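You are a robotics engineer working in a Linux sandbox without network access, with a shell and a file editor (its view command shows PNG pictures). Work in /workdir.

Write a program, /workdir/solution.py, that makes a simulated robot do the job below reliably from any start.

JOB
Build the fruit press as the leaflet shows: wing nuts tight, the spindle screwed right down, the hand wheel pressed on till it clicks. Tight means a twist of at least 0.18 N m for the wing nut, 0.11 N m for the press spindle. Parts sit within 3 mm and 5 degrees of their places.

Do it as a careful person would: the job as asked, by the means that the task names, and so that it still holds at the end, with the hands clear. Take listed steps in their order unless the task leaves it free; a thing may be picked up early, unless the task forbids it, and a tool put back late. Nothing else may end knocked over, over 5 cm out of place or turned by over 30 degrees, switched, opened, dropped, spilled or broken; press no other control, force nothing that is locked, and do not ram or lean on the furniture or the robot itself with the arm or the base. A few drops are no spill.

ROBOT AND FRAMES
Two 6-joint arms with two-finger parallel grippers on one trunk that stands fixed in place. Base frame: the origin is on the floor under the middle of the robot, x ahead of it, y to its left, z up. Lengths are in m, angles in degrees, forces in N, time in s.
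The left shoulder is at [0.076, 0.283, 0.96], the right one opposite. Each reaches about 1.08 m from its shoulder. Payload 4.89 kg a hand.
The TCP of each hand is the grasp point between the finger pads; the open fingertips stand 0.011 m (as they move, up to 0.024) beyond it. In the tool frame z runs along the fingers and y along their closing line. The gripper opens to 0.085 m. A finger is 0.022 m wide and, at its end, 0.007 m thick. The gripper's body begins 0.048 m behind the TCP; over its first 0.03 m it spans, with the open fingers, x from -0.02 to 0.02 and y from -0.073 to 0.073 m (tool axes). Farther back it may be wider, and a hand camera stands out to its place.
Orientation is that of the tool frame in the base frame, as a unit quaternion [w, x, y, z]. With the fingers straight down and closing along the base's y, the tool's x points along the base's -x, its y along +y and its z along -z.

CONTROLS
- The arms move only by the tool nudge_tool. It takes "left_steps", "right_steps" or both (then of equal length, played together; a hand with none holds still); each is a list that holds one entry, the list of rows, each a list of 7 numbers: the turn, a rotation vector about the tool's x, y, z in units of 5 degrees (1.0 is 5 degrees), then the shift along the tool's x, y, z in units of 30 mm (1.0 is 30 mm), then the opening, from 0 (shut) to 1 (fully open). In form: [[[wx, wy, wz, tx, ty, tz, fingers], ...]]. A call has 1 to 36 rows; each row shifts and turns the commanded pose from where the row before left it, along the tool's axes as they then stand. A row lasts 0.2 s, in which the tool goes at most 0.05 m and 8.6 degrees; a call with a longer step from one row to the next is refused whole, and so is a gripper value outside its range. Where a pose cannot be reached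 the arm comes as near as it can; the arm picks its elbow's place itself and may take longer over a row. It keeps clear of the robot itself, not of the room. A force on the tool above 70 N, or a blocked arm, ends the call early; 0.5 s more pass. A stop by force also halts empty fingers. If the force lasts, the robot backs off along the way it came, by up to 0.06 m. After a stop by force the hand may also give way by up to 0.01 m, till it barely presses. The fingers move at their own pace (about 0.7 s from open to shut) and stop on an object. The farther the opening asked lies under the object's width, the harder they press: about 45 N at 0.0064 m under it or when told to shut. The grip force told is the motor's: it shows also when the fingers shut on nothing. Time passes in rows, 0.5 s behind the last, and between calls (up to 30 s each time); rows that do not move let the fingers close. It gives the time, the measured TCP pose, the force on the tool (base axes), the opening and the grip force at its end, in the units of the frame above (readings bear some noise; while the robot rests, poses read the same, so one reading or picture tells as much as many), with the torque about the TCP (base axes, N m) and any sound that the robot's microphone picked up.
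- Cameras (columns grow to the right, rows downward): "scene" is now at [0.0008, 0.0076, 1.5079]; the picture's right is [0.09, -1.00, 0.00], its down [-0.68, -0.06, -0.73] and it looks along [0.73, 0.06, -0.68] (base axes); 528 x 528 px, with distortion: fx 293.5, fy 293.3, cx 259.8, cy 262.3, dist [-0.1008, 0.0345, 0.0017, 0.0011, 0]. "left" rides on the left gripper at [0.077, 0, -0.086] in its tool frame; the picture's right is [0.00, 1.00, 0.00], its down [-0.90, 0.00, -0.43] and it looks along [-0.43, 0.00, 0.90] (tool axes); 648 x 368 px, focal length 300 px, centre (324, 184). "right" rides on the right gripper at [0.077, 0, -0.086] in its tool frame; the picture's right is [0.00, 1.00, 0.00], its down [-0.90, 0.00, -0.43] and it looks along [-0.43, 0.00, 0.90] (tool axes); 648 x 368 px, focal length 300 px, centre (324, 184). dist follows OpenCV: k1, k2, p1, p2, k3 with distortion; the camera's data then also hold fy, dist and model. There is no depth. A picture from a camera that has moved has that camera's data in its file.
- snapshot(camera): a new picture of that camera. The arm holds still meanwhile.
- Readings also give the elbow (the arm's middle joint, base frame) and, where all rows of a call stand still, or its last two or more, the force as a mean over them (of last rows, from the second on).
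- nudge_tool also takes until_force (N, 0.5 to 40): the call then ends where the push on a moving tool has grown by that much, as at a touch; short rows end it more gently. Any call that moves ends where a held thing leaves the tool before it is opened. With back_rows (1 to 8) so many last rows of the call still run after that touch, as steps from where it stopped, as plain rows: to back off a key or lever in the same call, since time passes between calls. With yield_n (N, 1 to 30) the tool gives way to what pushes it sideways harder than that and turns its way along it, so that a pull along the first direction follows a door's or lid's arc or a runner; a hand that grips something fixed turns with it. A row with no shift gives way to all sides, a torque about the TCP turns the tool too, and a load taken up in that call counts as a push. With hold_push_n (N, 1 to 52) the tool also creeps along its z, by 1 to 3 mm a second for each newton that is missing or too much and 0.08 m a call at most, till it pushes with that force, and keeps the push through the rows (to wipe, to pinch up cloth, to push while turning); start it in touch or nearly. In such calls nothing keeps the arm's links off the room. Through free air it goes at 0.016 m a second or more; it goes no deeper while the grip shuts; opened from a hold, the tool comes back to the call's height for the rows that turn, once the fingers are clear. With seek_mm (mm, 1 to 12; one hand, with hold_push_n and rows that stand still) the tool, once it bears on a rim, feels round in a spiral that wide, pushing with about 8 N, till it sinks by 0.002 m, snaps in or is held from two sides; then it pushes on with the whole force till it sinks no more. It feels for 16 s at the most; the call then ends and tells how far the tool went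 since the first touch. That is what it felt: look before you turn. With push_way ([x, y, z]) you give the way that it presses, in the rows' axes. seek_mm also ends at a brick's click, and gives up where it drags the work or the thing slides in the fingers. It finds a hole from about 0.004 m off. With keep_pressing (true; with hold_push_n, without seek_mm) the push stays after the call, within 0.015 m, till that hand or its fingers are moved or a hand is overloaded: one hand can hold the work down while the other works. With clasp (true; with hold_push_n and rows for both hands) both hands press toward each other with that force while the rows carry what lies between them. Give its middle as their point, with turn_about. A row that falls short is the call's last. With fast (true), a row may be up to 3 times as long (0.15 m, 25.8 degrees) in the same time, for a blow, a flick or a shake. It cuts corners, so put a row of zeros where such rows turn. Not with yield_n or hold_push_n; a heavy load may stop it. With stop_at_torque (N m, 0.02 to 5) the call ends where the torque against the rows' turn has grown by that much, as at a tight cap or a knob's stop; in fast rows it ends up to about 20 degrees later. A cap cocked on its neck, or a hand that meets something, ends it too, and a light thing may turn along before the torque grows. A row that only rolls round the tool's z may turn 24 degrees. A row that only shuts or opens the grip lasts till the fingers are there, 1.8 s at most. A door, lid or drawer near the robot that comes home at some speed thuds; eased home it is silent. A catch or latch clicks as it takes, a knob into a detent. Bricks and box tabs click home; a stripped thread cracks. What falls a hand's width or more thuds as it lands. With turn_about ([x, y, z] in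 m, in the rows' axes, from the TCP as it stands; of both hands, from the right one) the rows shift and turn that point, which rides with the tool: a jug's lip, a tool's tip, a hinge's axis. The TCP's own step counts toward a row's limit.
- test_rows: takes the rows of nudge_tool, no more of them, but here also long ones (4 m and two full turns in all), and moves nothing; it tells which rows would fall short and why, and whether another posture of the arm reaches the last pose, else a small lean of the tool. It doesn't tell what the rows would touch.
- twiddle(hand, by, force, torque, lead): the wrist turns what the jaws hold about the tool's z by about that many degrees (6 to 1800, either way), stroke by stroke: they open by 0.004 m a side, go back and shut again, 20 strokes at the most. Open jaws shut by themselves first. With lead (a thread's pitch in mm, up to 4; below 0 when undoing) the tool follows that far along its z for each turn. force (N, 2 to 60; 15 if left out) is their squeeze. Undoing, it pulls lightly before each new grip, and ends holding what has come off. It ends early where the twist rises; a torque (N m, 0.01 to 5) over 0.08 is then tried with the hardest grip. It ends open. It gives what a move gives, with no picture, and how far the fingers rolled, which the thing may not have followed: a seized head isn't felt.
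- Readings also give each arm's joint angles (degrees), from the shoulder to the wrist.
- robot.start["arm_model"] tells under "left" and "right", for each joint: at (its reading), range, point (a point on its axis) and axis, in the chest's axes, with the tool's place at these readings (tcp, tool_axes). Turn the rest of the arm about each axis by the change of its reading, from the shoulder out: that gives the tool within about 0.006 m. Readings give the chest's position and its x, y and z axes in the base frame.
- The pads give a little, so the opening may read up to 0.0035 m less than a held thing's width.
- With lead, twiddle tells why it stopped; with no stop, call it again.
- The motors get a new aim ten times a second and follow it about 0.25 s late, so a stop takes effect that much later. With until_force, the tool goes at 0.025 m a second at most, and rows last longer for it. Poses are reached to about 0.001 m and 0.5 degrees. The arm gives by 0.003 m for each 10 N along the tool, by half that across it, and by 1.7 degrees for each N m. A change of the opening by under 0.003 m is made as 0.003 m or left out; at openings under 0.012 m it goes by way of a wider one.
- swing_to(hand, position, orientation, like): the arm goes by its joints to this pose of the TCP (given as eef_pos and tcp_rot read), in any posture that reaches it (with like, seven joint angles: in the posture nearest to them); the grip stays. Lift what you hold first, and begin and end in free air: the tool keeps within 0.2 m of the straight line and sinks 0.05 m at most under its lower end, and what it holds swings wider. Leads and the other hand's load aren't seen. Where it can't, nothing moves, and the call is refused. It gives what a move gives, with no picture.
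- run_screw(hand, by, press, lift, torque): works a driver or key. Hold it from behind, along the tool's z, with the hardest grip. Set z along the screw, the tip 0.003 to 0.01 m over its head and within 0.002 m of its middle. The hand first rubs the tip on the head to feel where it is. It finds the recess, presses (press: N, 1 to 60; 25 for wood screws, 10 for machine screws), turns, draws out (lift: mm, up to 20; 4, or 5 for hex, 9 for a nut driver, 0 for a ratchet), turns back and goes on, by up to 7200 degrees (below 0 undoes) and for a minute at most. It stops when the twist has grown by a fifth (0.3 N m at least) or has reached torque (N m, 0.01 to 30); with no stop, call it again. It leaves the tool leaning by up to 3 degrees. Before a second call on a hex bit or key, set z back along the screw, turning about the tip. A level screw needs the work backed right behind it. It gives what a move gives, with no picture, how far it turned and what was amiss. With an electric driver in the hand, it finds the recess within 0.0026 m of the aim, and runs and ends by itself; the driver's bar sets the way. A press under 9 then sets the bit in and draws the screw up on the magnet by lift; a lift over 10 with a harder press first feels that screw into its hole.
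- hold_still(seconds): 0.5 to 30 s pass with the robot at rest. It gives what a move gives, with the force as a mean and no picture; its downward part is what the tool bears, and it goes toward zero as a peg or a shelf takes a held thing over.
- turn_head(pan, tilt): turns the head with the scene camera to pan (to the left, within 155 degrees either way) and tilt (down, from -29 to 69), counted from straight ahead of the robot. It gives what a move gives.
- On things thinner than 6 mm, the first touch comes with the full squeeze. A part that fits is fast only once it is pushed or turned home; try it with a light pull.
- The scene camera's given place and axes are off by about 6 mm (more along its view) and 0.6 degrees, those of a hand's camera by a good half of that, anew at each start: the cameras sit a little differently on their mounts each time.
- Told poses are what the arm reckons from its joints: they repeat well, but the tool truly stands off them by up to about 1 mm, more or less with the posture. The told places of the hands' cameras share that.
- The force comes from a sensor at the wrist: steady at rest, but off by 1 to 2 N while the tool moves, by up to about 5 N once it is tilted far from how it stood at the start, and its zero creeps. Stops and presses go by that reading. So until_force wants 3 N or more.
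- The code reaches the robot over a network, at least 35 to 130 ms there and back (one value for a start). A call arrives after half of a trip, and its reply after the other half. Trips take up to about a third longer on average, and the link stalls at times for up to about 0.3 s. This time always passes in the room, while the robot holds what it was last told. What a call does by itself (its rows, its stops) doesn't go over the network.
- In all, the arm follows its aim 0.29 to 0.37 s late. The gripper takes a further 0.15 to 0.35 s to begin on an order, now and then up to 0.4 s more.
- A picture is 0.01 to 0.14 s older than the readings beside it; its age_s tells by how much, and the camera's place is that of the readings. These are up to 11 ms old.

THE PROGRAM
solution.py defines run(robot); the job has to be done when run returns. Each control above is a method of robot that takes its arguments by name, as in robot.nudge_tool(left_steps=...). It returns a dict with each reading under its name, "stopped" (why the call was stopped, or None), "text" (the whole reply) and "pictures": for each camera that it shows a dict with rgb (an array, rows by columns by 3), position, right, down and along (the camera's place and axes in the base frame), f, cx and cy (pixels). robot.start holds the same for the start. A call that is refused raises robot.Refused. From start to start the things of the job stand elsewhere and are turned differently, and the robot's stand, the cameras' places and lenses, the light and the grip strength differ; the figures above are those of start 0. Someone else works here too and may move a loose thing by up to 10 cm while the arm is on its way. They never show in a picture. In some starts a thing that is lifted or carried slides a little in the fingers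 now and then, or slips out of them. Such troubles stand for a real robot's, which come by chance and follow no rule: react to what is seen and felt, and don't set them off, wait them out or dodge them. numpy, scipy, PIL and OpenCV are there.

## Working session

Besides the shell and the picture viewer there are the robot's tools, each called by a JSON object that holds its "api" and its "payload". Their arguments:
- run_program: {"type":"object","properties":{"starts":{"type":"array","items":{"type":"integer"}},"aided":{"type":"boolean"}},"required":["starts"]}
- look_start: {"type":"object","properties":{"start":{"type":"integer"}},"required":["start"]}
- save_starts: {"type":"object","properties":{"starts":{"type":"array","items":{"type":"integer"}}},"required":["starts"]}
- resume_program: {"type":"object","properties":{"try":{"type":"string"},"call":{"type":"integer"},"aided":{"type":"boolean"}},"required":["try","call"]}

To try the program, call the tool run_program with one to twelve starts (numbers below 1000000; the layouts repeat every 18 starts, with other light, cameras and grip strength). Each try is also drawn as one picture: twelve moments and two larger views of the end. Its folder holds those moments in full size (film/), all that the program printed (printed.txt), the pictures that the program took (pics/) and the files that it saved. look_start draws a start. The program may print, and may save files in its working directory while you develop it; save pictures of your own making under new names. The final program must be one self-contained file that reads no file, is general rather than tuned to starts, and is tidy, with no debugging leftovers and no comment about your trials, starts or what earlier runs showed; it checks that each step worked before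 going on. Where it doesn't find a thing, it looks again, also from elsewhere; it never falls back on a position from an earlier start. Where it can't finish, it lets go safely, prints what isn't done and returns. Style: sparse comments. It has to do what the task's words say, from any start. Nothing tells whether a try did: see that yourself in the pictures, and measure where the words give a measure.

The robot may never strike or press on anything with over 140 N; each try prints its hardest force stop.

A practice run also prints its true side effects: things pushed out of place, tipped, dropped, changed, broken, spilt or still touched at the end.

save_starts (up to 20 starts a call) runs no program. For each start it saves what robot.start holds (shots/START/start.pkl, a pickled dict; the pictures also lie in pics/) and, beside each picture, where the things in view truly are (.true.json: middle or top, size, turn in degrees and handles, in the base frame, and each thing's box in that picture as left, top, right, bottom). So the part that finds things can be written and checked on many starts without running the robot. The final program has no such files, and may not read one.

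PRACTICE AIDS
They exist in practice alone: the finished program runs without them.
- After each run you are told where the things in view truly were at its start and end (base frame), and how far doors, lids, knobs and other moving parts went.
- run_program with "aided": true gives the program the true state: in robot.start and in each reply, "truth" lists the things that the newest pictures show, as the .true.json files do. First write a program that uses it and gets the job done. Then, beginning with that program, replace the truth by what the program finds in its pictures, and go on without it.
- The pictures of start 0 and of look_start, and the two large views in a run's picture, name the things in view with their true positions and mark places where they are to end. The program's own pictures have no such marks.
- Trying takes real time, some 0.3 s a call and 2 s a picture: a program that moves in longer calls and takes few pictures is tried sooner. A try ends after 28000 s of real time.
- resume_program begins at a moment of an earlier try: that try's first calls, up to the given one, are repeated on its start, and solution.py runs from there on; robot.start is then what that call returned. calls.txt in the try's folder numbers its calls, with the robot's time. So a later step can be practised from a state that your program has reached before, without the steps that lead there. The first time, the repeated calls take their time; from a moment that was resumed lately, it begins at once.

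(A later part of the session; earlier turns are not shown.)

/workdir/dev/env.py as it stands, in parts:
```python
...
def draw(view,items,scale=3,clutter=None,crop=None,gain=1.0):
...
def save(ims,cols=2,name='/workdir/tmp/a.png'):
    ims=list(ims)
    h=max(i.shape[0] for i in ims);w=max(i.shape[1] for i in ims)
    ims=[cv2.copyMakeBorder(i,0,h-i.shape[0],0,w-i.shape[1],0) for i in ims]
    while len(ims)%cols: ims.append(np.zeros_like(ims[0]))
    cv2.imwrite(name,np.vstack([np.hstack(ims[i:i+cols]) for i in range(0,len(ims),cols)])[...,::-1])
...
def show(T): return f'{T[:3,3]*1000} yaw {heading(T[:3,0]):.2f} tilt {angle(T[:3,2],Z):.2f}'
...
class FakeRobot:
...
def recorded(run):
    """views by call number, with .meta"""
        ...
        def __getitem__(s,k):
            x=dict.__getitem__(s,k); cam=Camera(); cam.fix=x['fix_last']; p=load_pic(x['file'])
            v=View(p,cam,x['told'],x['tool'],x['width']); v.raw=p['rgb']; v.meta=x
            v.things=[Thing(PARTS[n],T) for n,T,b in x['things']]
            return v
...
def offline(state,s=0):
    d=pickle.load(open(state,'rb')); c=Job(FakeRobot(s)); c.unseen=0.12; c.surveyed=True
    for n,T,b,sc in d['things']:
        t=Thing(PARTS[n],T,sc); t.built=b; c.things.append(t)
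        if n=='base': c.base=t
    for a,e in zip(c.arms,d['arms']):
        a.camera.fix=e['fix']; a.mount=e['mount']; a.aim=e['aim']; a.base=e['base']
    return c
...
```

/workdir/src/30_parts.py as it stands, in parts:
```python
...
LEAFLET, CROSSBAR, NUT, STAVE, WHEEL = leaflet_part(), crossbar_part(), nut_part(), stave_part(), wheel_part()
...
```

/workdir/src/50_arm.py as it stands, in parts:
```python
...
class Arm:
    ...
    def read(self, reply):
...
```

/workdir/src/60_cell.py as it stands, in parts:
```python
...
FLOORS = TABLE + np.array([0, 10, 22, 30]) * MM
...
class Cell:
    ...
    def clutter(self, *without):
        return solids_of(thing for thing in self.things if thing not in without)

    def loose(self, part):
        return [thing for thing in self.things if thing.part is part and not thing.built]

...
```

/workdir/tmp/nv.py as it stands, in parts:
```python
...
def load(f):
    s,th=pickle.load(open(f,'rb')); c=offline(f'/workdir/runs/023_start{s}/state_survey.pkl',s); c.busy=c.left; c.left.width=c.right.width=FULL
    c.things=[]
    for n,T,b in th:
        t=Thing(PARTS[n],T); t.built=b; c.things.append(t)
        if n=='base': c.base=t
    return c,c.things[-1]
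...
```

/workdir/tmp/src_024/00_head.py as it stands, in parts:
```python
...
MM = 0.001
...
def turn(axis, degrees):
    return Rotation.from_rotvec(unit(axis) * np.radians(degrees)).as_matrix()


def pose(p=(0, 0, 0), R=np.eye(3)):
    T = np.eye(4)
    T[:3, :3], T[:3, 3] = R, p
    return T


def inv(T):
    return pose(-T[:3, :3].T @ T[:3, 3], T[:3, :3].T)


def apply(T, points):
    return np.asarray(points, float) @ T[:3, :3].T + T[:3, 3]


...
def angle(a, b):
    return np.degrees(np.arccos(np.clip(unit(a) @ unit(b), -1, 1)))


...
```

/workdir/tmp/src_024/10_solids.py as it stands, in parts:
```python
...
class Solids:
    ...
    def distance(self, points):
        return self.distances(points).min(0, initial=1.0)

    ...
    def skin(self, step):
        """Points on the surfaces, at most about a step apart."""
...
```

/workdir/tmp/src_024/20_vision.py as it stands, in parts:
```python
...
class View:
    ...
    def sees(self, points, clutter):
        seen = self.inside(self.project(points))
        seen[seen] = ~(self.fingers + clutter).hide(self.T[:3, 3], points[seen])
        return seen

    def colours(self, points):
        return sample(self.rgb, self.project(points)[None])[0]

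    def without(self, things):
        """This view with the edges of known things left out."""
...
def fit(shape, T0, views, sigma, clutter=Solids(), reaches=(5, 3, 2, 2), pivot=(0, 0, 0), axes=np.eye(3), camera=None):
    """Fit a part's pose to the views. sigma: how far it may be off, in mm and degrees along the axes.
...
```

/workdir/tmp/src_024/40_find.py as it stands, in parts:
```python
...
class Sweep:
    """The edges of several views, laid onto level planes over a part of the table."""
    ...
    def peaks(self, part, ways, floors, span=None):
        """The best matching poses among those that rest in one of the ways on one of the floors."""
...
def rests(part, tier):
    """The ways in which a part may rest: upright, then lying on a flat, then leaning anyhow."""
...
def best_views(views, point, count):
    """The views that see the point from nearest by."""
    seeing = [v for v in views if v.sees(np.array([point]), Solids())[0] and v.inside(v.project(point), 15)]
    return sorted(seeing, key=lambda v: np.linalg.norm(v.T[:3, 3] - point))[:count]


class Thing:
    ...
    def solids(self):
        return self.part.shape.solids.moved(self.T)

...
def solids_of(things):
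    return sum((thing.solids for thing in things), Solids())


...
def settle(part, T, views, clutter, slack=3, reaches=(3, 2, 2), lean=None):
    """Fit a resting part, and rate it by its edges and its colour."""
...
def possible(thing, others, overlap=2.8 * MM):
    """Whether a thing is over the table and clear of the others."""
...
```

```bash
cd /workdir; cat tmp/p.py tmp/w.py tmp/l.sh tmp/odd.py; cat dev/data.py; ls runs | tr '\n' ' '; ls shots | tr '\n' ' '
```

```text
exec(open('/workdir/dev/env.py').read())
# p.py run scale cols call... (o suffix: overlay)
R=recorded(sys.argv[1]); sc=float(sys.argv[2]); ims=[]
for a in sys.argv[4:]:
    k=max(x for x in R if x<=int(a.rstrip('o'))); v=R[k]
    items=[(t.part.shape,t.T) for t in v.things]+([(PARTS[v.meta['held']].shape,v.tool@v.meta['hold'])] if v.meta['held'] else [])
    im=draw(v,items if a.endswith('o') else [],sc,solids_of(v.things)); cv2.putText(im,str(k),(3,14),0,.5,(255,255,0),1); ims.append(im)
save(ims,int(sys.argv[3]))
exec(open('/workdir/dev/env.py').read())
# w.py run x y z lo hi n half scale: crops of the n nearest views between calls lo..hi
R=recorded(sys.argv[1]); p=np.array([float(a) for a in sys.argv[2:5]])*MM; lo,hi,n,half=map(int,sys.argv[5:9]); sc=float(sys.argv[9]); V=[]
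for k in R:
    if lo<=k<=hi:
        v=R[k]; v.k=k
        if v.inside(v.project(p),10) and not v.fingers.hide(v.T[:3,3],p[None])[0]: V.append(v)
V=sorted(V,key=lambda v:np.linalg.norm(v.T[:3,3]-p)); print([(v.k,round(float(np.linalg.norm(v.T[:3,3]-p)),2)) for v in V])
ims=[]
for v in V[:n]:
    im=draw(v,[],sc,crop=(p,half)); cv2.putText(im,str(v.k),(3,14),0,.5,(255,255,0),1); ims.append(im)
save(ims,4)
#!/bin/bash
# l.sh RUN : digest of logs
for d in /workdir/runs/$1_*; do echo "== $(basename $d) $(grep -c checkpoint $d/log.txt) cps, last: $(tail -2 $d/log.txt | head -1 | cut -c1-80)"; grep -E "TROUBLE|NOT SEATED|Traceback|Error|relocated|scattered" $d/log.txt | cut -c1-${2:-150} | head -${3:-12}; done
exec(open('/workdir/dev/env.py').read())
for s in range(18):
    fs=sorted(glob.glob(f'/workdir/runs/*_start{s}/state_survey.pkl'))
    if not fs: print(s,'none'); continue
    c=offline(fs[-1],s); rack=c.loose(RACK); tray=c.loose(TRAY)
    out=[]
    for t in c.things:
        if not t.part.grips: continue
        on=[b for b in rack+tray if (np.abs(apply(inv(b.T),t.middle)[:2])<[.14,.135]).all()]
        if not on or abs(t.T[2,2])<.98: out.append(f'{t.part.name} {(t.middle*1000).round()} up{t.T[2,:3].round(1)} dir{heading(t.T[:3,2])%180:.0f}')
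    print(s,fs[-1][14:25],(c.base.T[:2,3]*1000).round(),{p.name:c.missing(p) for p in COUNTS if c.missing(p)},' | '.join(out))
import json,glob,os,pickle,cv2,numpy as np
def load_pic(png):
    d=json.load(open(png[:-4]+'.json'))
    for k in('position','right','down','along','dist'):
        if k in d: d[k]=np.array(d[k],float)
    d['rgb']=cv2.imread(png)[...,::-1].copy(); d['file']=png
    return d
def pics(run,cam):
    return [load_pic(p) for p in sorted(glob.glob(f'/workdir/runs/{run}/pics/*_{cam}.png'))]
def truth(s):
    return json.load(open(f'/workdir/shots/{s%18}/pics/000_scene.true.json'))['things']
002_start0 003_start0 004_start0 004_start1 004_start10 004_start11 004_start14 004_start16 004_start17 004_start2 004_start3 004_start4 004_start5 004_start7 005_start0 006_start0 007_start0 008_start2 009_start2 010_start2 011_start2 011_start6 012_start12 012_start2 012_start8 013_start12 014_start12 015_start12 016_start12 017_start12 018_start12 019_start12 020_start12 021_start0 021_start1 021_start10 021_start11 021_start2 021_start3 021_start4 021_start5 021_start6 021_start7 021_start8 021_start9 022_start12 022_start6 022_start8 022_start9 023_start0 023_start1 023_start2 023_start3 023_start4 023_start5 023_start7 023_start8 024_start1 025_start5 026_start10 026_start11 026_start12 026_start13 026_start14 026_start15 026_start16 026_start17 026_start6 026_start9 0 1 10 11 12 13 14 15 16 17 2 3 4 5 6 7 8 9 
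```

```bash
cd /workdir; for r in runs/021_* runs/023_* runs/026_*; do echo $r; awk '/checkpoint survey/{exit} /wing nut/' $r/log.txt | cut -c1-120; done
```

```text
runs/021_start0
100 #42   found 0 wing nut [829.5 -122.5 749.8] y91.1 t1.4 0.55
100 #42   found 0 wing nut [987.8 -149.3 739.8] y76.1 t1.5 0.53
runs/021_start1
139 #70   found 0 wing nut [810.4 -27.2 749.2] y109.7 t0.6 0.49
139 #70   found 0 wing nut [757.2 63.9 740.3] y174.5 t0.2 0.43
runs/021_start10
runs/021_start11
101 #42   found 0 wing nut [778.6 -93.4 749.8] y98.3 t0.3 0.61
101 #42   found 1 wing nut [811.0 -48.9 745.7] y92.2 t36.6 0.51
runs/021_start2
98 #42   found 0 wing nut [848.6 -74.1 750.5] y85.2 t0.9 0.59
98 #42   found 0 wing nut [893.8 -77.9 750.3] y85.1 t0.5 0.59
runs/021_start3
102 #42   found 0 wing nut [834.8 -87.1 750.7] y93.6 t0.4 0.56
102 #42   found 0 wing nut [750.0 -121.2 750.5] y46.3 t0.3 0.50
runs/021_start4
59 #41   found 0 wing nut [834.7 12.2 750.2] y88.5 t1.5 0.60
runs/021_start5
98 #42   found 0 wing nut [963.9 -72.7 740.1] y145.8 t1.0 0.51
98 #42   found 0 wing nut [867.5 -131.0 750.9] y175.7 t1.6 0.51
runs/021_start6
97 #42   found 0 wing nut [890.9 -73.9 750.1] y89.9 t0.4 0.70
97 #42   found 0 wing nut [842.1 -60.9 750.1] y63.6 t0.2 0.66
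runs/021_start7
runs/021_start8
100 #42   found 0 wing nut [836.9 -24.3 750.3] y59.9 t0.8 0.59
100 #42   found 0 wing nut [986.8 -3.7 740.3] y101.6 t0.7 0.57
runs/021_start9
runs/023_start0
94 #42   found 0 wing nut [988.0 -148.7 740.2] y77.3 t0.8 0.61
94 #42   found 0 wing nut [829.6 -122.0 749.8] y92.2 t0.6 0.57
runs/023_start1
133 #70   found 0 wing nut [809.7 -26.9 749.8] y109.6 t0.5 0.48
133 #70   found 0 wing nut [757.4 63.9 740.3] y-5.8 t0.9 0.46
177 #80   confirm wing nut [757.6 65.3 739.9] y-4.6 t0.8 0.27 no truth
232 #89   found 2 wing nut [757.6 63.9 740.6] y-5.6 t1.6 0.45
268 #98   confirm wing nut [757.5 65.1 739.4] y-5.3 t1.1 0.26 no truth
runs/023_start2
94 #42   found 0 wing nut [894.1 -77.9 750.2] y84.9 t1.2 0.57
94 #42   found 0 wing nut [848.6 -73.9 750.4] y85.4 t0.7 0.56
runs/023_start3
97 #42   found 0 wing nut [834.9 -87.2 750.1] y93.3 t0.7 0.54
97 #42   found 0 wing nut [750.1 -121.3 750.3] y46.2 t0.5 0.52
runs/023_start4
56 #41   found 0 wing nut [835.2 12.6 750.2] y89.3 t1.9 0.62
56 #41   found 0 wing nut [789.7 14.2 750.8] y88.6 t0.5 0.51
186 #88   found 0 wing nut [835.1 12.5 749.8] y87.7 t1.0 0.53
186 #88   found 0 wing nut [789.7 14.5 750.0] y87.8 t0.6 0.52
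runs/023_start5
93 #42   found 0 wing nut [963.7 -72.6 740.3] y145.7 t1.5 0.51
93 #42   found 0 wing nut [867.8 -131.0 750.6] y175.7 t1.3 0.51
runs/023_start7
97 #42   found 0 wing nut [832.1 -123.9 750.1] y93.8 t0.9 0.58
97 #42   found 0 wing nut [878.1 -121.1 749.7] y93.8 t0.4 0.57
runs/023_start8
95 #42   found 0 wing nut [836.7 -24.3 750.2] y59.6 t0.3 0.60
95 #42   found 0 wing nut [986.8 -3.6 740.4] y101.6 t1.1 0.57
runs/026_start10
108 #45   found 0 wing nut [849.1 -38.8 750.1] y82.2 t0.1 0.54
108 #45   found 0 wing nut [891.3 -36.0 750.3] y98.1 t0.4 0.48
runs/026_start11
110 #45   found 0 wing nut [778.6 -93.3 749.4] y98.7 t0.4 0.58
runs/026_start12
111 #45   found 0 wing nut [783.1 -58.4 738.6] y1.1 t1.7 0.47
145 #53   found 0 wing nut [814.5 -102.6 750.3] y90.0 t1.1 0.45
162 #61   confirm wing nut [814.1 -103.2 750.5] y90.9 t1.0 0.55 no truth
runs/026_start13
107 #44   found 0 wing nut [829.3 -139.2 750.1] y90.9 t0.8 0.61
107 #44   found 0 wing nut [975.4 -70.4 740.3] y9.1 t0.3 0.57
runs/026_start14
108 #45   found 0 wing nut [983.9 29.2 739.9] y111.3 t0.6 0.61
108 #45   found 0 wing nut [853.8 -14.2 739.7] y167.0 t0.4 0.60
runs/026_start15
109 #45   found 0 wing nut [883.7 -103.2 749.5] y86.9 t0.5 0.69
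109 #45   found 0 wing nut [838.8 -100.6 749.8] y86.9 t0.4 0.68
runs/026_start16
105 #45   found 0 wing nut [869.7 -50.8 750.2] y97.4 t0.5 0.52
105 #45   found 0 wing nut [805.0 -15.3 744.1] y142.9 t27.4 0.45
149 #55   confirm wing nut [796.3 -11.2 768.1] y-24.0 t72.7 0.30 no truth
runs/026_start17
108 #44   found 0 wing nut [921.9 -87.2 739.6] y119.6 t0.3 0.56
108 #44   found 0 wing nut [779.5 -161.9 749.6] y8.2 t0.3 0.52
runs/026_start6
107 #45   found 0 wing nut [890.7 -74.1 750.2] y89.7 t0.3 0.68
107 #45   found 0 wing nut [841.8 -61.0 750.0] y63.7 t0.2 0.67
runs/026_start9
176 #69   found 0 wing nut [857.8 -121.1 750.5] y85.5 t0.7 0.43
192 #77   confirm wing nut [857.7 -121.7 750.4] y86.5 t0.7 0.50 no truth
192 #77   found 1 wing nut [811.1 -52.6 749.6] y-171.8 t88.3 0.41
231 #86   confirm wing nut [809.9 -53.2 744.4] y-172.4 t89.9 0.56 no truth
```

```bash
cd /workdir; python tmp/w.py 026_start11 810 -45 752 1 700 12 40 4
```

```text
[(421, 0.26), (182, 0.27), (188, 0.29), (178, 0.29), (97, 0.29), (90, 0.3), (558, 0.3), (225, 0.3), (85, 0.3), (102, 0.31), (93, 0.31), (376, 0.31), (465, 0.31), (483, 0.31), (471, 0.31), (495, 0.31), (477, 0.31), (501, 0.31), (507, 0.31), (489, 0.31), (447, 0.31), (459, 0.31), (453, 0.31), (517, 0.32), (221, 0.32), (607, 0.32), (231, 0.32), (433, 0.32), (536, 0.32), (611, 0.33), (43, 0.33), (526, 0.33), (265, 0.34), (245, 0.34), (431, 0.34), (12, 0.34), (597, 0.34), (532, 0.34), (441, 0.34), (530, 0.34), (334, 0.34), (619, 0.34), (326, 0.35), (271, 0.35), (587, 0.35), (83, 0.35), (263, 0.35), (25, 0.35), (251, 0.35), (243, 0.35), (133, 0.36), (55, 0.36), (204, 0.36), (519, 0.36), (589, 0.36), (322, 0.36), (161, 0.36), (439, 0.36), (128, 0.36), (544, 0.36), (16, 0.36), (23, 0.36), (33, 0.36), (348, 0.37), (528, 0.37), (209, 0.37), (200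, 0.37), (556, 0.37), (166, 0.37), (157, 0.37), (613, 0.38), (35, 0.38), (52, 0.38), (346, 0.38), (411, 0.38), (646, 0.38), (418, 0.38), (354, 0.38), (59, 0.38), (550, 0.38), (599, 0.39), (48, 0.39), (409, 0.39), (8, 0.39), (81, 0.4), (546, 0.4), (601, 0.4), (370, 0.4), (605, 0.4), (126, 0.4), (19, 0.4), (396, 0.4), (21, 0.41), (37, 0.41), (154, 0.41), (624, 0.42), (366, 0.42), (149, 0.42), (41, 0.42), (591, 0.43), (6, 0.43), (658, 0.43), (648, 0.45), (147, 0.45), (636, 0.46), (583, 0.46), (603, 0.46), (50, 0.47), (617, 0.47), (390, 0.48), (39, 0.48), (554, 0.48), (388, 0.49), (4, 0.5), (552, 0.51), (656, 0.6)]
```

View /workdir/tmp/a.png

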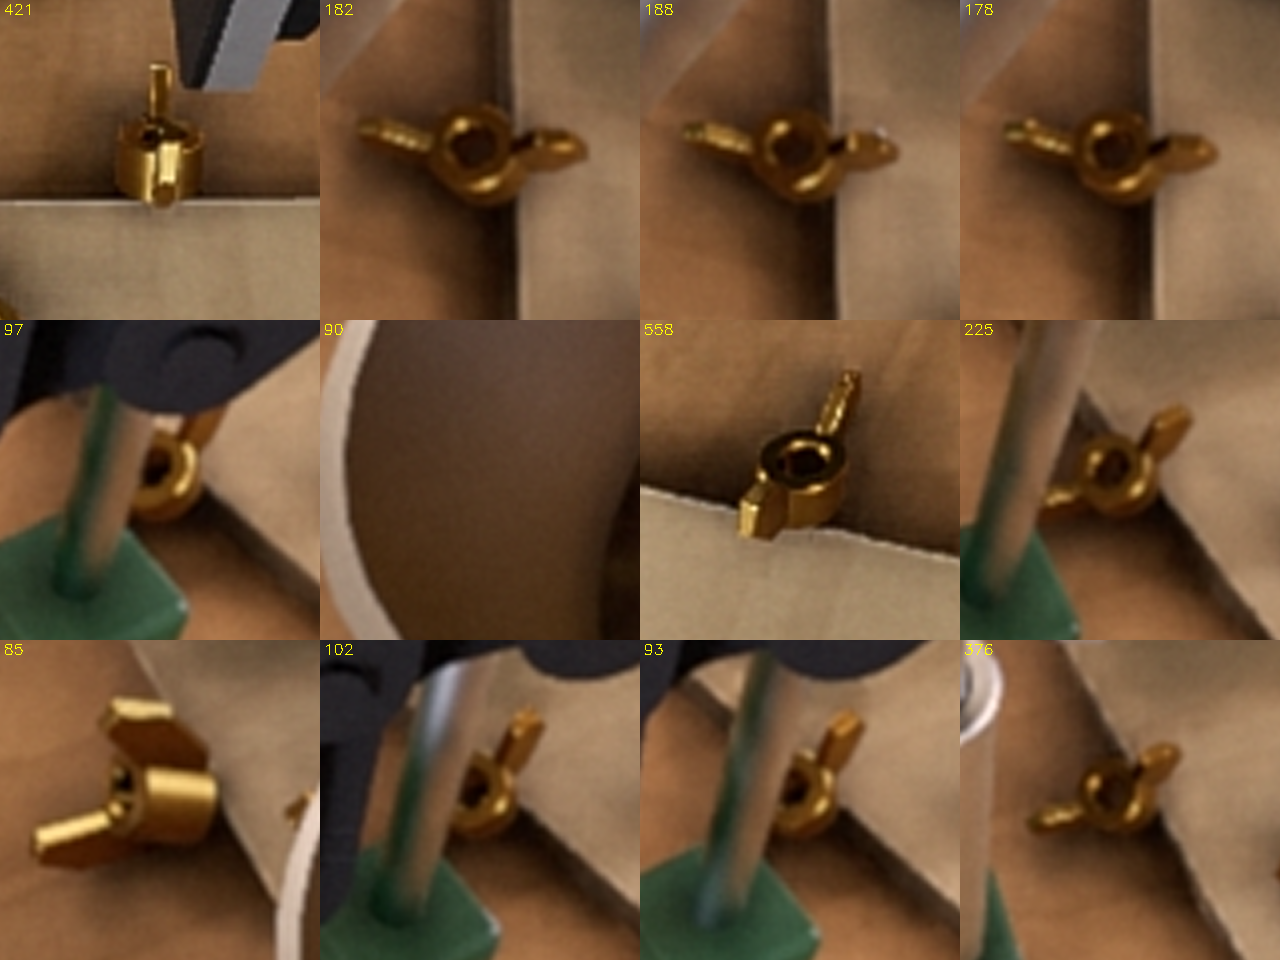

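```bash
cd /workdir; cat > tmp/n1.py <<'E'
exec(open('/workdir/dev/env.py').read())
R=recorded('026_start11'); c=offline('runs/026_start11/state_survey.pkl',11)
V=[R[k] for k in R if k<=45 and R[k].meta['side']=='right']; print(len(V))
V=[v.without(c.things) for v in V]
p=np.array([.81,-.045,.752])
print([round(float(np.linalg.norm(v.T[:3,3]-p)),2) for v in best_views(V,p,7)])
T0=pose([.811,-.0489,.7457],turn(Z,92.2)@turn(Y,30))
for T in (T0,pose([.811,-.0489,.7457],turn(Z,92.2)@turn(Y,-30))):
    t=settle(NUT,T,V,c.clutter(),4,(7,5,3,2,2),12); print(show(t.T),t.score,possible(t,c.things),[(o.part.name,round(o.solids.distance(apply(t.T,NUT.skin)).min()*1000,1)) for o in c.things if o.solids.distance(apply(t.T,NUT.skin)).min()<.01])
area=c.area(c.right)
for tier in range(3):
    t0=time.time(); sw=Sweep(V,*area)
    G=list(sw.peaks(NUT,rests(NUT,tier),FLOORS[:4 if tier==1 else 2]))
    print(tier,len(rests(NUT,tier)),time.time()-t0)
    n=0
    for i,g in enumerate(G):
        ok=possible(g,c.things,6.5*MM); n+=ok
        if np.linalg.norm(g.middle-p)<.025: print('  ',i,n,ok,show(g.T),settle(NUT,g.T,V,c.clutter(),4,(5,3,2,2),10).score)
E
python tmp/n1.py
```

```text
17
[0.33, 0.34, 0.35, 0.36, 0.36, 0.36, 0.38]
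[811.2848 -48.7333 745.8975] yaw 92.04 tilt 36.98 0.5464482707853342 True [('table', np.float64(8.7)), ('tray', np.float64(0.1))]
[813.9704 -47.8258 745.1051] yaw 98.48 tilt 32.15 0.17728371128441123 False [('table', np.float64(9.2)), ('tray', np.float64(-4.8))]
0 1 1.5745532512664795
   103 104 True [810.1237 -43.5672 740.    ] yaw 87.56 tilt 0.00 0.32541482215227757
   221 218 True [823.8737 -48.5672 740.    ] yaw 167.17 tilt 0.00 0.19174077626457445
   256 246 True [816.3737 -29.8172 740.    ] yaw 87.56 tilt 0.00 0.18895697324426325
   358 327 True [802.6237 -67.3172 740.    ] yaw 79.60 tilt 0.00 0.08534540679026673
   365 334 True [816.3737 -68.5672 740.    ] yaw 95.52 tilt 0.00 0.07552027149813914
1 4 7.752983570098877
   93 92 True [810.6608 -49.7292 749.9554] yaw 94.15 tilt 48.00 0.5458457458382744
2 81 8.851766109466553
   308 252 True [808.2025 -49.444  749.5017] yaw -75.04 tilt 47.57 0.48045280142128916
   324 265 True [826.994  -48.9289 758.7929] yaw -78.51 tilt 153.51 0.05726480733929454
```

```bash
cd /workdir; cat > tmp/n2.py <<'E'
exec(open('/workdir/dev/env.py').read())
ims=[]
for s in range(18):
    fs=sorted(glob.glob(f'/workdir/runs/02[136]_start{s}/state_survey.pkl'))
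    if not fs: continue
    run=fs[-1].split('/')[-2]; c=offline(fs[-1],s); R=recorded(run); call=pickle.load(open(fs[-1],'rb'))['call']
    nut=c.loose(NUT)[0]
    for sd in ('right','left'):
        ks=[k for k in R if k<=call and dict.__getitem__(R,k)['side']==sd]
        ks=sorted(ks,key=lambda k:np.linalg.norm(dict.__getitem__(R,k)['told'][:3,3]-nut.middle))
        V=best_views([R[k] for k in ks[:10]],nut.top,5)
        if not V: continue
        P=apply(nut.T,NUT.shape.solids.skin(2*MM)*[.85,.85,.85]+[0,0,.001])
        C=np.vstack([v.colours(apply(nut.T,NUT.paint))[v.sees(apply(nut.T,NUT.paint),c.clutter())] for v in V]).astype(float)+1
        A=np.vstack([v.rgb[::4,::4].reshape(-1,3) for v in V]).astype(float)+1; A=A[A[:,1]>30]
        q=lambda a,p:np.percentile(a,p).round(2)
        print(s,sd,len(C),'nut g/b',q(C[:,1]/C[:,2],[10,50,90]),'r/g',q(C[:,0]/C[:,1],[10,50,90]),'all g/b',q(A[:,1]/A[:,2],[50,75,90,97,99.5]))
        if sd=='right':
            v=V[0]; x=v.rgb.astype(float); m=np.clip((x[...,1]-x[...,2])/(x[...,1]+x[...,2]+20)*500,0,255).astype('u1'); ims.append(cv2.resize(np.dstack([m]*3),None,fx=.65,fy=.65,interpolation=cv2.INTER_AREA))
save(ims,3)
E
python tmp/n2.py
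```

```text
0 right 50 nut g/b [1.86 2.1  2.9 ] r/g [1.2  1.3  1.48] all g/b [1.41 1.55 1.67 1.91 2.77]
0 left 49 nut g/b [1.75 1.98 2.6 ] r/g [1.27 1.33 1.49] all g/b [1.33 1.5  1.65 1.91 3.  ]
1 right 40 nut g/b [2.19 2.84 4.85] r/g [1.36 1.48 1.6 ] all g/b [1.39 1.52 1.66 2.   3.67]
1 left 50 nut g/b [2.03 2.63 3.38] r/g [1.36 1.45 1.54] all g/b [1.42 1.58 1.74 2.58 3.42]
2 right 47 nut g/b [2.22 2.55 4.22] r/g [1.39 1.45 1.59] all g/b [1.49 1.63 1.76 2.24 3.2 ]
2 left 30 nut g/b [1.82 2.01 2.95] r/g [1.21 1.29 1.54] all g/b [1.52 1.66 1.81 2.18 3.44]
3 right 50 nut g/b [2.32 2.86 4.  ] r/g [1.33 1.41 1.52] all g/b [1.46 1.59 1.71 1.96 2.81]
3 left 38 nut g/b [1.91 2.18 2.71] r/g [1.27 1.36 1.45] all g/b [1.43 1.6  1.76 2.13 3.26]
4 right 40 nut g/b [2.86 3.59 5.16] r/g [1.46 1.58 1.73] all g/b [1.51 1.65 1.8  2.09 3.1 ]
4 left 45 nut g/b [1.93 2.09 2.54] r/g [1.26 1.37 1.47] all g/b [1.51 1.67 1.89 2.38 3.67]
5 right 50 nut g/b [1.89 2.5  4.  ] r/g [1.16 1.4  1.59] all g/b [1.58 1.74 1.9  2.21 3.2 ]
5 left 36 nut g/b [1.55 1.82 2.29] r/g [1.07 1.35 1.54] all g/b [1.4  1.57 1.76 2.14 3.27]
6 right 50 nut g/b [2.22 2.62 4.02] r/g [1.35 1.43 1.55] all g/b [1.48 1.63 1.79 2.2  3.29]
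6 left 48 nut g/b [1.66 2.1  2.47] r/g [1.2  1.39 1.48] all g/b [1.5  1.69 1.89 2.54 3.82]
7 right 50 nut g/b [2.68 3.32 6.04] r/g [1.42 1.58 1.69] all g/b [1.52 1.67 1.84 2.33 3.92]
7 left 30 nut g/b [1.7  2.12 2.59] r/g [1.16 1.38 1.45] all g/b [1.6  1.78 2.   2.67 4.12]
8 right 50 nut g/b [2.   2.91 5.44] r/g [1.21 1.48 1.65] all g/b [1.45 1.6  1.77 2.2  3.4 ]
8 left 50 nut g/b [1.74 2.05 2.92] r/g [1.24 1.39 1.53] all g/b [1.47 1.64 1.83 2.27 3.43]
9 right 49 nut g/b [2.47 3.13 3.9 ] r/g [1.4  1.5  1.56] all g/b [1.37 1.52 1.66 2.3  3.64]
9 left 50 nut g/b [1.76 2.33 3.15] r/g [1.21 1.37 1.49] all g/b [1.43 1.61 1.73 2.26 3.25]
10 right 50 nut g/b [1.68 2.32 4.17] r/g [1.12 1.39 1.57] all g/b [1.52 1.68 1.86 2.42 3.6 ]
10 left 50 nut g/b [1.84 2.16 2.66] r/g [1.23 1.4  1.48] all g/b [1.54 1.72 1.92 2.46 3.78]
11 right 45 nut g/b [1.87 2.5  3.76] r/g [1.26 1.42 1.55] all g/b [1.37 1.51 1.64 1.86 3.  ]
11 left 49 nut g/b [1.78 2.26 2.64] r/g [1.29 1.47 1.53] all g/b [1.41 1.55 1.68 1.91 3.  ]
12 right 49 nut g/b [1.91 2.57 4.46] r/g [1.28 1.43 1.64] all g/b [1.36 1.51 1.63 2.03 3.33]
12 left 46 nut g/b [1.74 2.31 3.  ] r/g [1.17 1.32 1.41] all g/b [1.38 1.5  1.62 1.88 2.82]
13 right 40 nut g/b [1.55 2.34 4.27] r/g [1.16 1.43 1.6 ] all g/b [1.3  1.45 1.55 1.81 2.79]
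13 left 40 nut g/b [1.72 1.95 2.5 ] r/g [1.27 1.39 1.52] all g/b [1.3  1.45 1.58 1.86 2.8 ]
14 right 45 nut g/b [1.33 2.33 3.12] r/g [1.01 1.38 1.49] all g/b [1.46 1.58 1.71 2.   2.93]
14 left 30 nut g/b [1.45 1.99 2.52] r/g [1.02 1.34 1.46] all g/b [1.45 1.61 1.76 2.04 3.4 ]
15 right 40 nut g/b [2.27 2.65 4.01] r/g [1.41 1.49 1.62] all g/b [1.47 1.62 1.75 2.12 3.18]
15 left 38 nut g/b [1.92 2.25 3.01] r/g [1.32 1.41 1.53] all g/b [1.46 1.63 1.78 2.27 3.43]
16 right 50 nut g/b [2.22 2.7  3.62] r/g [1.34 1.39 1.47] all g/b [1.45 1.58 1.69 1.95 3.  ]
16 left 50 nut g/b [2.05 2.55 3.38] r/g [1.22 1.4  1.49] all g/b [1.44 1.61 1.74 2.36 3.42]
17 right 50 nut g/b [1.87 2.34 3.65] r/g [1.17 1.43 1.56] all g/b [1.48 1.6  1.72 1.95 2.71]
17 left 49 nut g/b [1.78 2.   2.72] r/g [1.14 1.26 1.43] all g/b [1.44 1.6  1.75 2.03 2.92]
```

View /workdir/tmp/a.png

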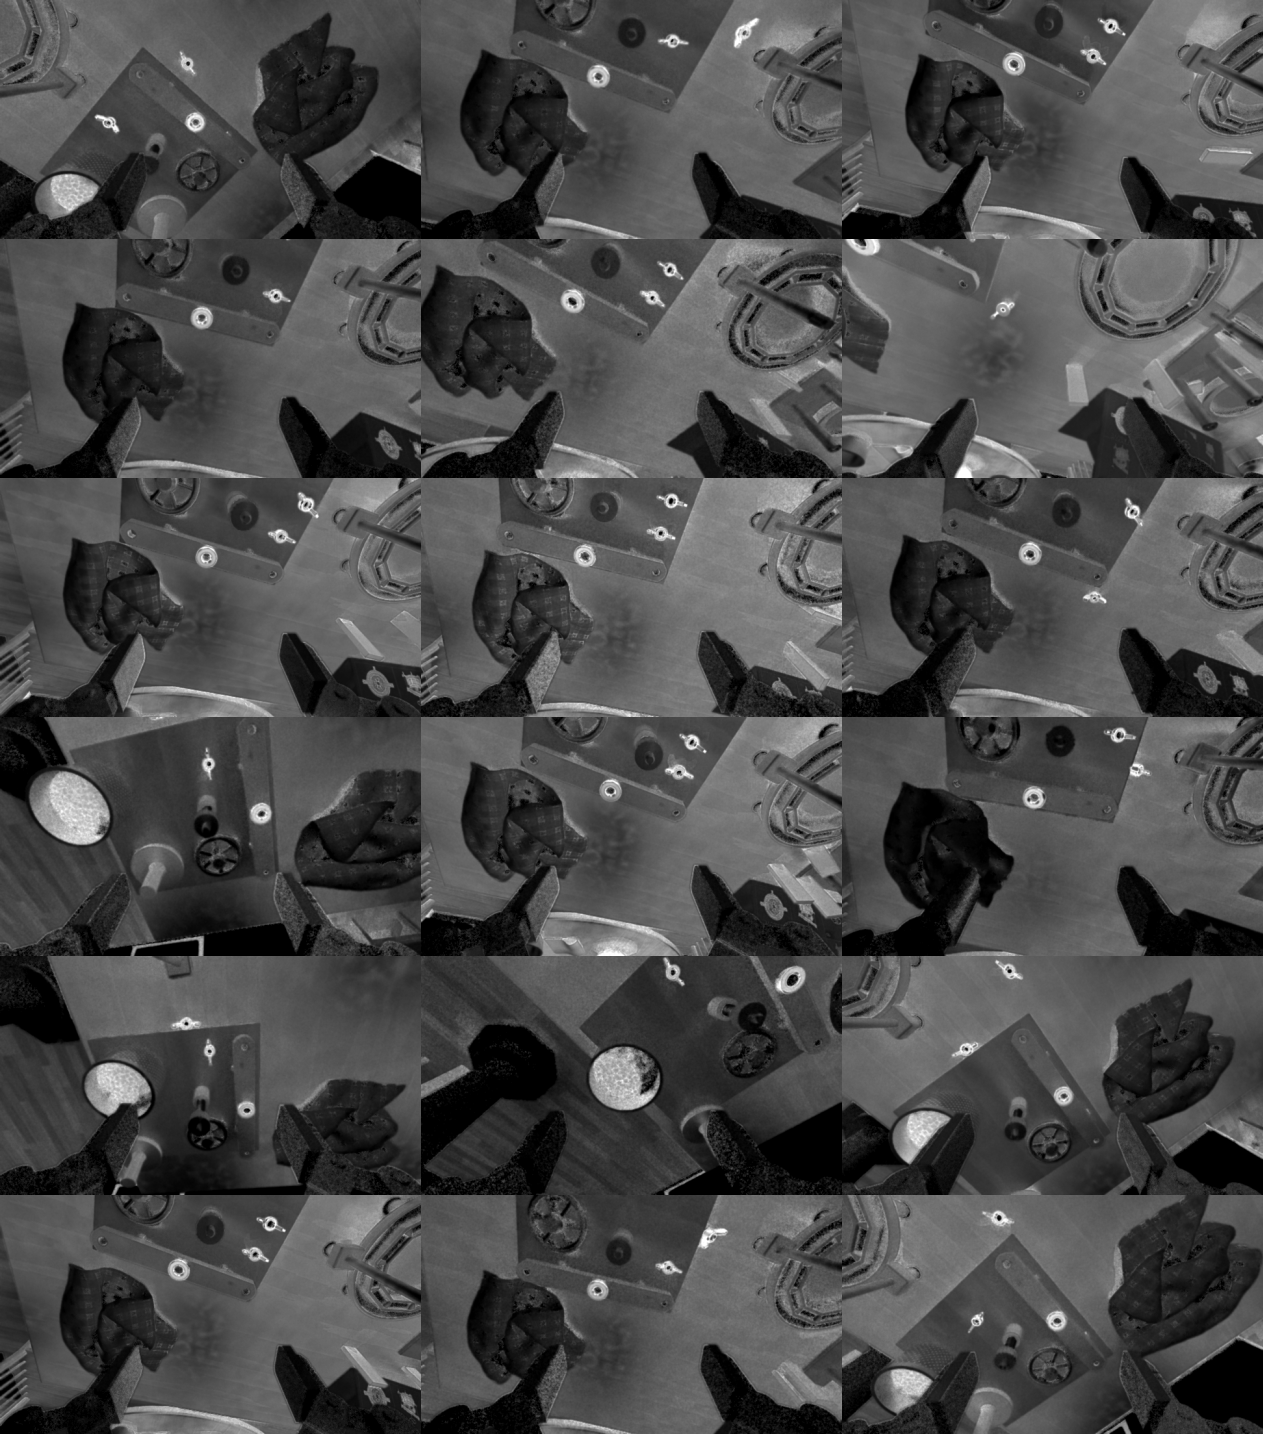

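```bash
cd /workdir; cat > tmp/n3.py <<'E'
exec(open('/workdir/dev/env.py').read())
ims=[]
for run in ('026_start6','026_start13','026_start14'):
    R=recorded(run); C=[]
    for k in R:
        m=dict.__getitem__(R,k)
        for n,T,b in m['things']:
            if n=='wing nut':
                d=np.linalg.norm(m['told'][:3,3]-T[:3,3])
                if d<.17: C.append((d,k,T,angle(m['told'][:3,3]-T[:3,3],Z)))
    C=sorted(C,key=lambda c:-c[3])[:4]
    for d,k,T,a in C:
        v=R[k]; f=fit(NUT.shape,T,[v],(2,2,.5,.3,.3,8),reaches=(6,4,3,2)); print(run,k,round(d,3),round(a),f.score)
        ims.append(draw(v,[(NUT.shape,f.T)],3,crop=(apply(f.T,NUT.middle),62)))
save(ims,4)
E
python tmp/n3.py
```

```text
026_start6 598 0.162 94 0.0
026_start6 593 0.161 91 0.0
026_start6 832 0.161 61 0.0
026_start6 842 0.144 60 0.0
026_start13 622 0.091 127 0.0
026_start13 617 0.086 125 0.0
026_start13 615 0.075 80 0.0
026_start13 776 0.167 37 0.0
026_start14 629 0.114 128 0.0
026_start14 624 0.112 128 0.0
026_start14 647 0.094 98 0.0
026_start14 622 0.097 97 0.0
```

View /workdir/tmp/a.png

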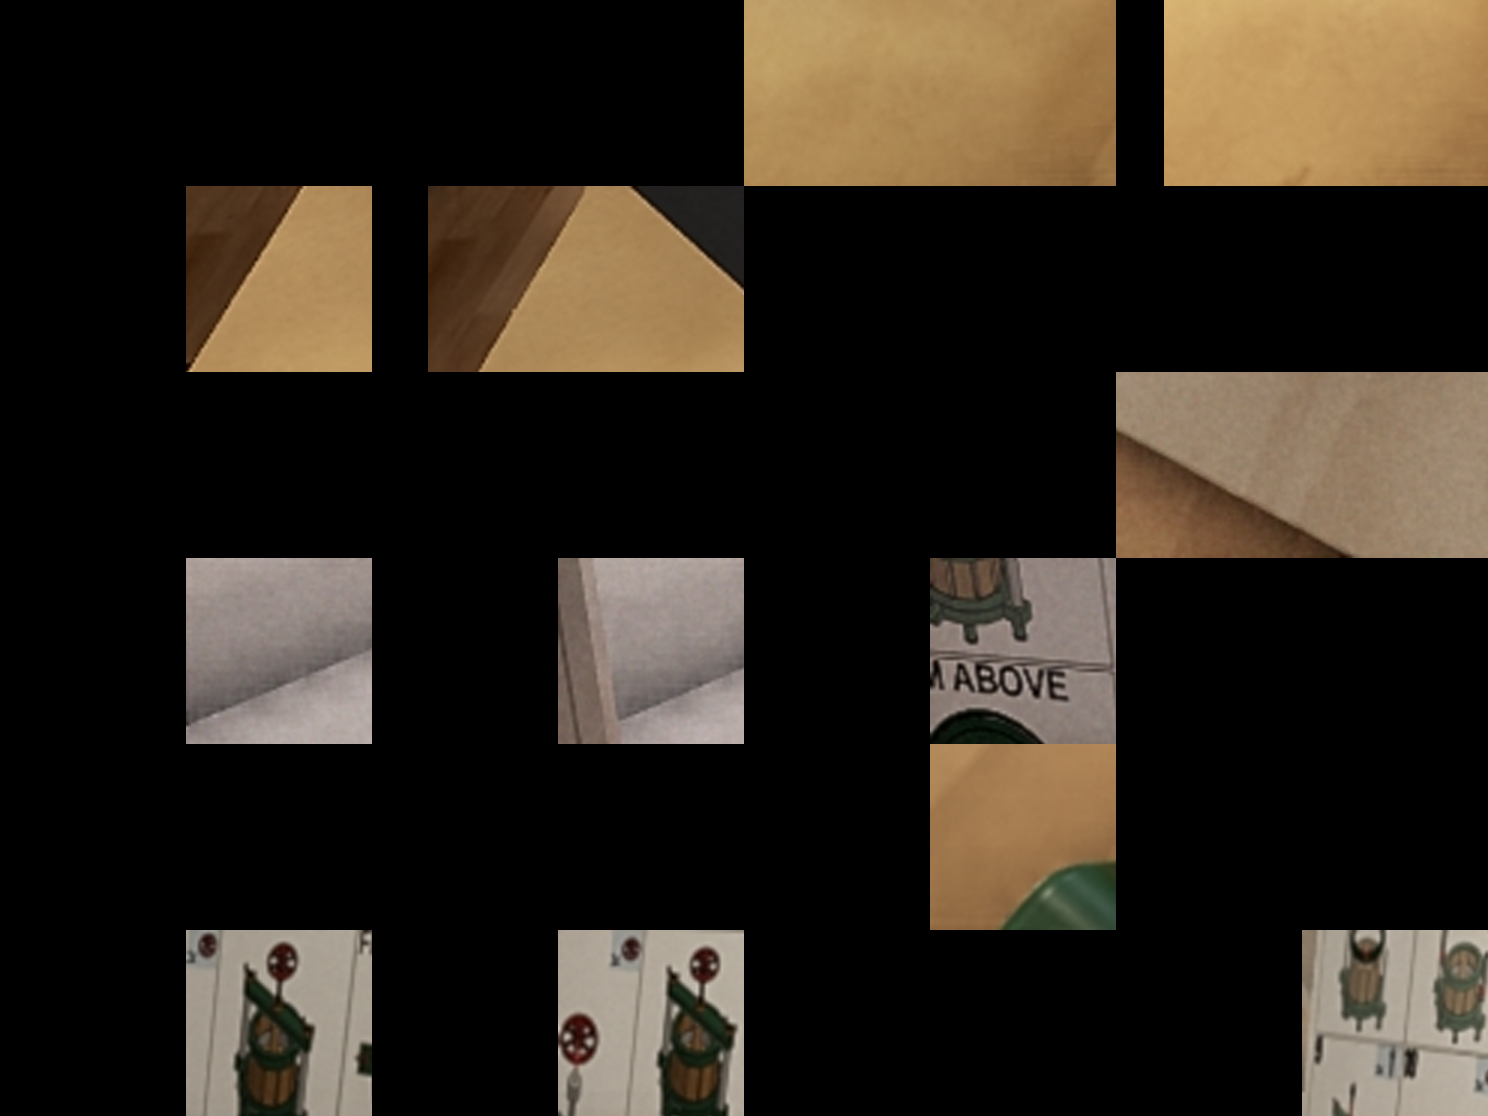

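```bash
cd /workdir; cat > tmp/n3.py <<'E'
exec(open('/workdir/dev/env.py').read())
ims=[]; DATA=[]
for run in ('026_start6','026_start13','026_start14','026_start15','026_start17'):
    R=recorded(run); C=[]
    for k in R:
        m=dict.__getitem__(R,k)
        for n,T,b in m['things']:
            if n=='wing nut':
                q=apply(inv(m['told']),T[:3,3])
                if .05<q[2]<.2 and abs(q[0]/q[2])<.8 and abs(q[1]/q[2])<.45: C.append((q[2],k,T))
    out=[]
    for d,k,T in C[::2]:
        v=R[k]; cl=solids_of([t for t in v.things if t.T is not T])
        f=max((fit(NUT.shape,T@pose(R=turn(Z,a)),[v],(1,1,1.5,.3,.3,8),cl,reaches=(6,4,3,2)) for a in (-20,-10,0,10,20)),key=lambda f:f.score)
        if f.score>.45 and f.count>60: out.append((f.score,k,f.T,d)); DATA.append((run,k,f.T))
    print(run,[(k,round(s,2)) for s,k,_,_ in out])
    for s,k,T,d in out[::max(1,len(out)//3)][:3] if len(ims)<12 else ():
        ims.append(draw(R[k],[(NUT.shape,T)],3,crop=(apply(T,NUT.middle),62)))
pickle.dump(DATA,open('tmp/nutviews.pkl','wb'))
save(ims,4)
E
python tmp/n3.py
```

```text
026_start6 [(470, np.float64(0.62)), (488, np.float64(0.75)), (493, np.float64(0.68)), (508, np.float64(0.71)), (520, np.float64(0.64)), (532, np.float64(0.64)), (544, np.float64(0.62)), (556, np.float64(0.63)), (568, np.float64(0.67)), (587, np.float64(0.67)), (593, np.float64(0.65)), (619, np.float64(0.61)), (663, np.float64(0.75)), (671, np.float64(0.67)), (683, np.float64(0.69)), (695, np.float64(0.67)), (707, np.float64(0.68)), (719, np.float64(0.67)), (731, np.float64(0.68)), (745, np.float64(0.68)), (828, np.float64(0.6)), (868, np.float64(0.58))]
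026_start13 [(515, np.float64(0.6)), (535, np.float64(0.67)), (547, np.float64(0.59)), (559, np.float64(0.61)), (571, np.float64(0.59)), (583, np.float64(0.55)), (595, np.float64(0.6)), (611, np.float64(0.58)), (617, np.float64(0.7)), (637, np.float64(0.7)), (649, np.float64(0.69)), (661, np.float64(0.68)), (673, np.float64(0.72)), (685, np.float64(0.67)), (697, np.float64(0.68)), (709, np.float64(0.67)), (721, np.float64(0.7)), (757, np.float64(0.6)), (786, np.float64(0.61))]
026_start14 [(299, np.float64(0.58)), (520, np.float64(0.65)), (540, np.float64(0.69)), (552, np.float64(0.64)), (564, np.float64(0.62)), (576, np.float64(0.62)), (588, np.float64(0.63)), (600, np.float64(0.63)), (616, np.float64(0.59)), (624, np.float64(0.63)), (658, np.float64(0.7)), (666, np.float64(0.64)), (678, np.float64(0.63)), (690, np.float64(0.66)), (702, np.float64(0.66)), (714, np.float64(0.67)), (726, np.float64(0.67)), (738, np.float64(0.64)), (772, np.float64(0.58))]
026_start15 [(451, np.float64(0.65)), (468, np.float64(0.71)), (473, np.float64(0.68)), (487, np.float64(0.63)), (499, np.float64(0.63)), (511, np.float64(0.67)), (523, np.float64(0.64)), (535, np.float64(0.62)), (547, np.float64(0.64)), (559, np.float64(0.65)), (572, np.float64(0.73)), (581, np.float64(0.59)), (607, np.float64(0.7)), (639, np.float64(0.7)), (675, np.float64(0.7)), (683, np.float64(0.62)), (695, np.float64(0.64)), (707, np.float64(0.63)), (719, np.float64(0.65)), (731, np.float64(0.65)), (743, np.float64(0.61)), (755, np.float64(0.65)), (788, np.float64(0.6))]
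026_start17 [(457, np.float64(0.51)), (476, np.float64(0.6)), (497, np.float64(0.64)), (509, np.float64(0.55)), (521, np.float64(0.56)), (533, np.float64(0.58)), (545, np.float64(0.57)), (557, np.float64(0.58)), (573, np.float64(0.56)), (581, np.float64(0.49)), (602, np.float64(0.64)), (614, np.float64(0.59)), (626, np.float64(0.59)), (638, np.float64(0.62)), (650, np.float64(0.58)), (662, np.float64(0.61)), (677, np.float64(0.56))]
```

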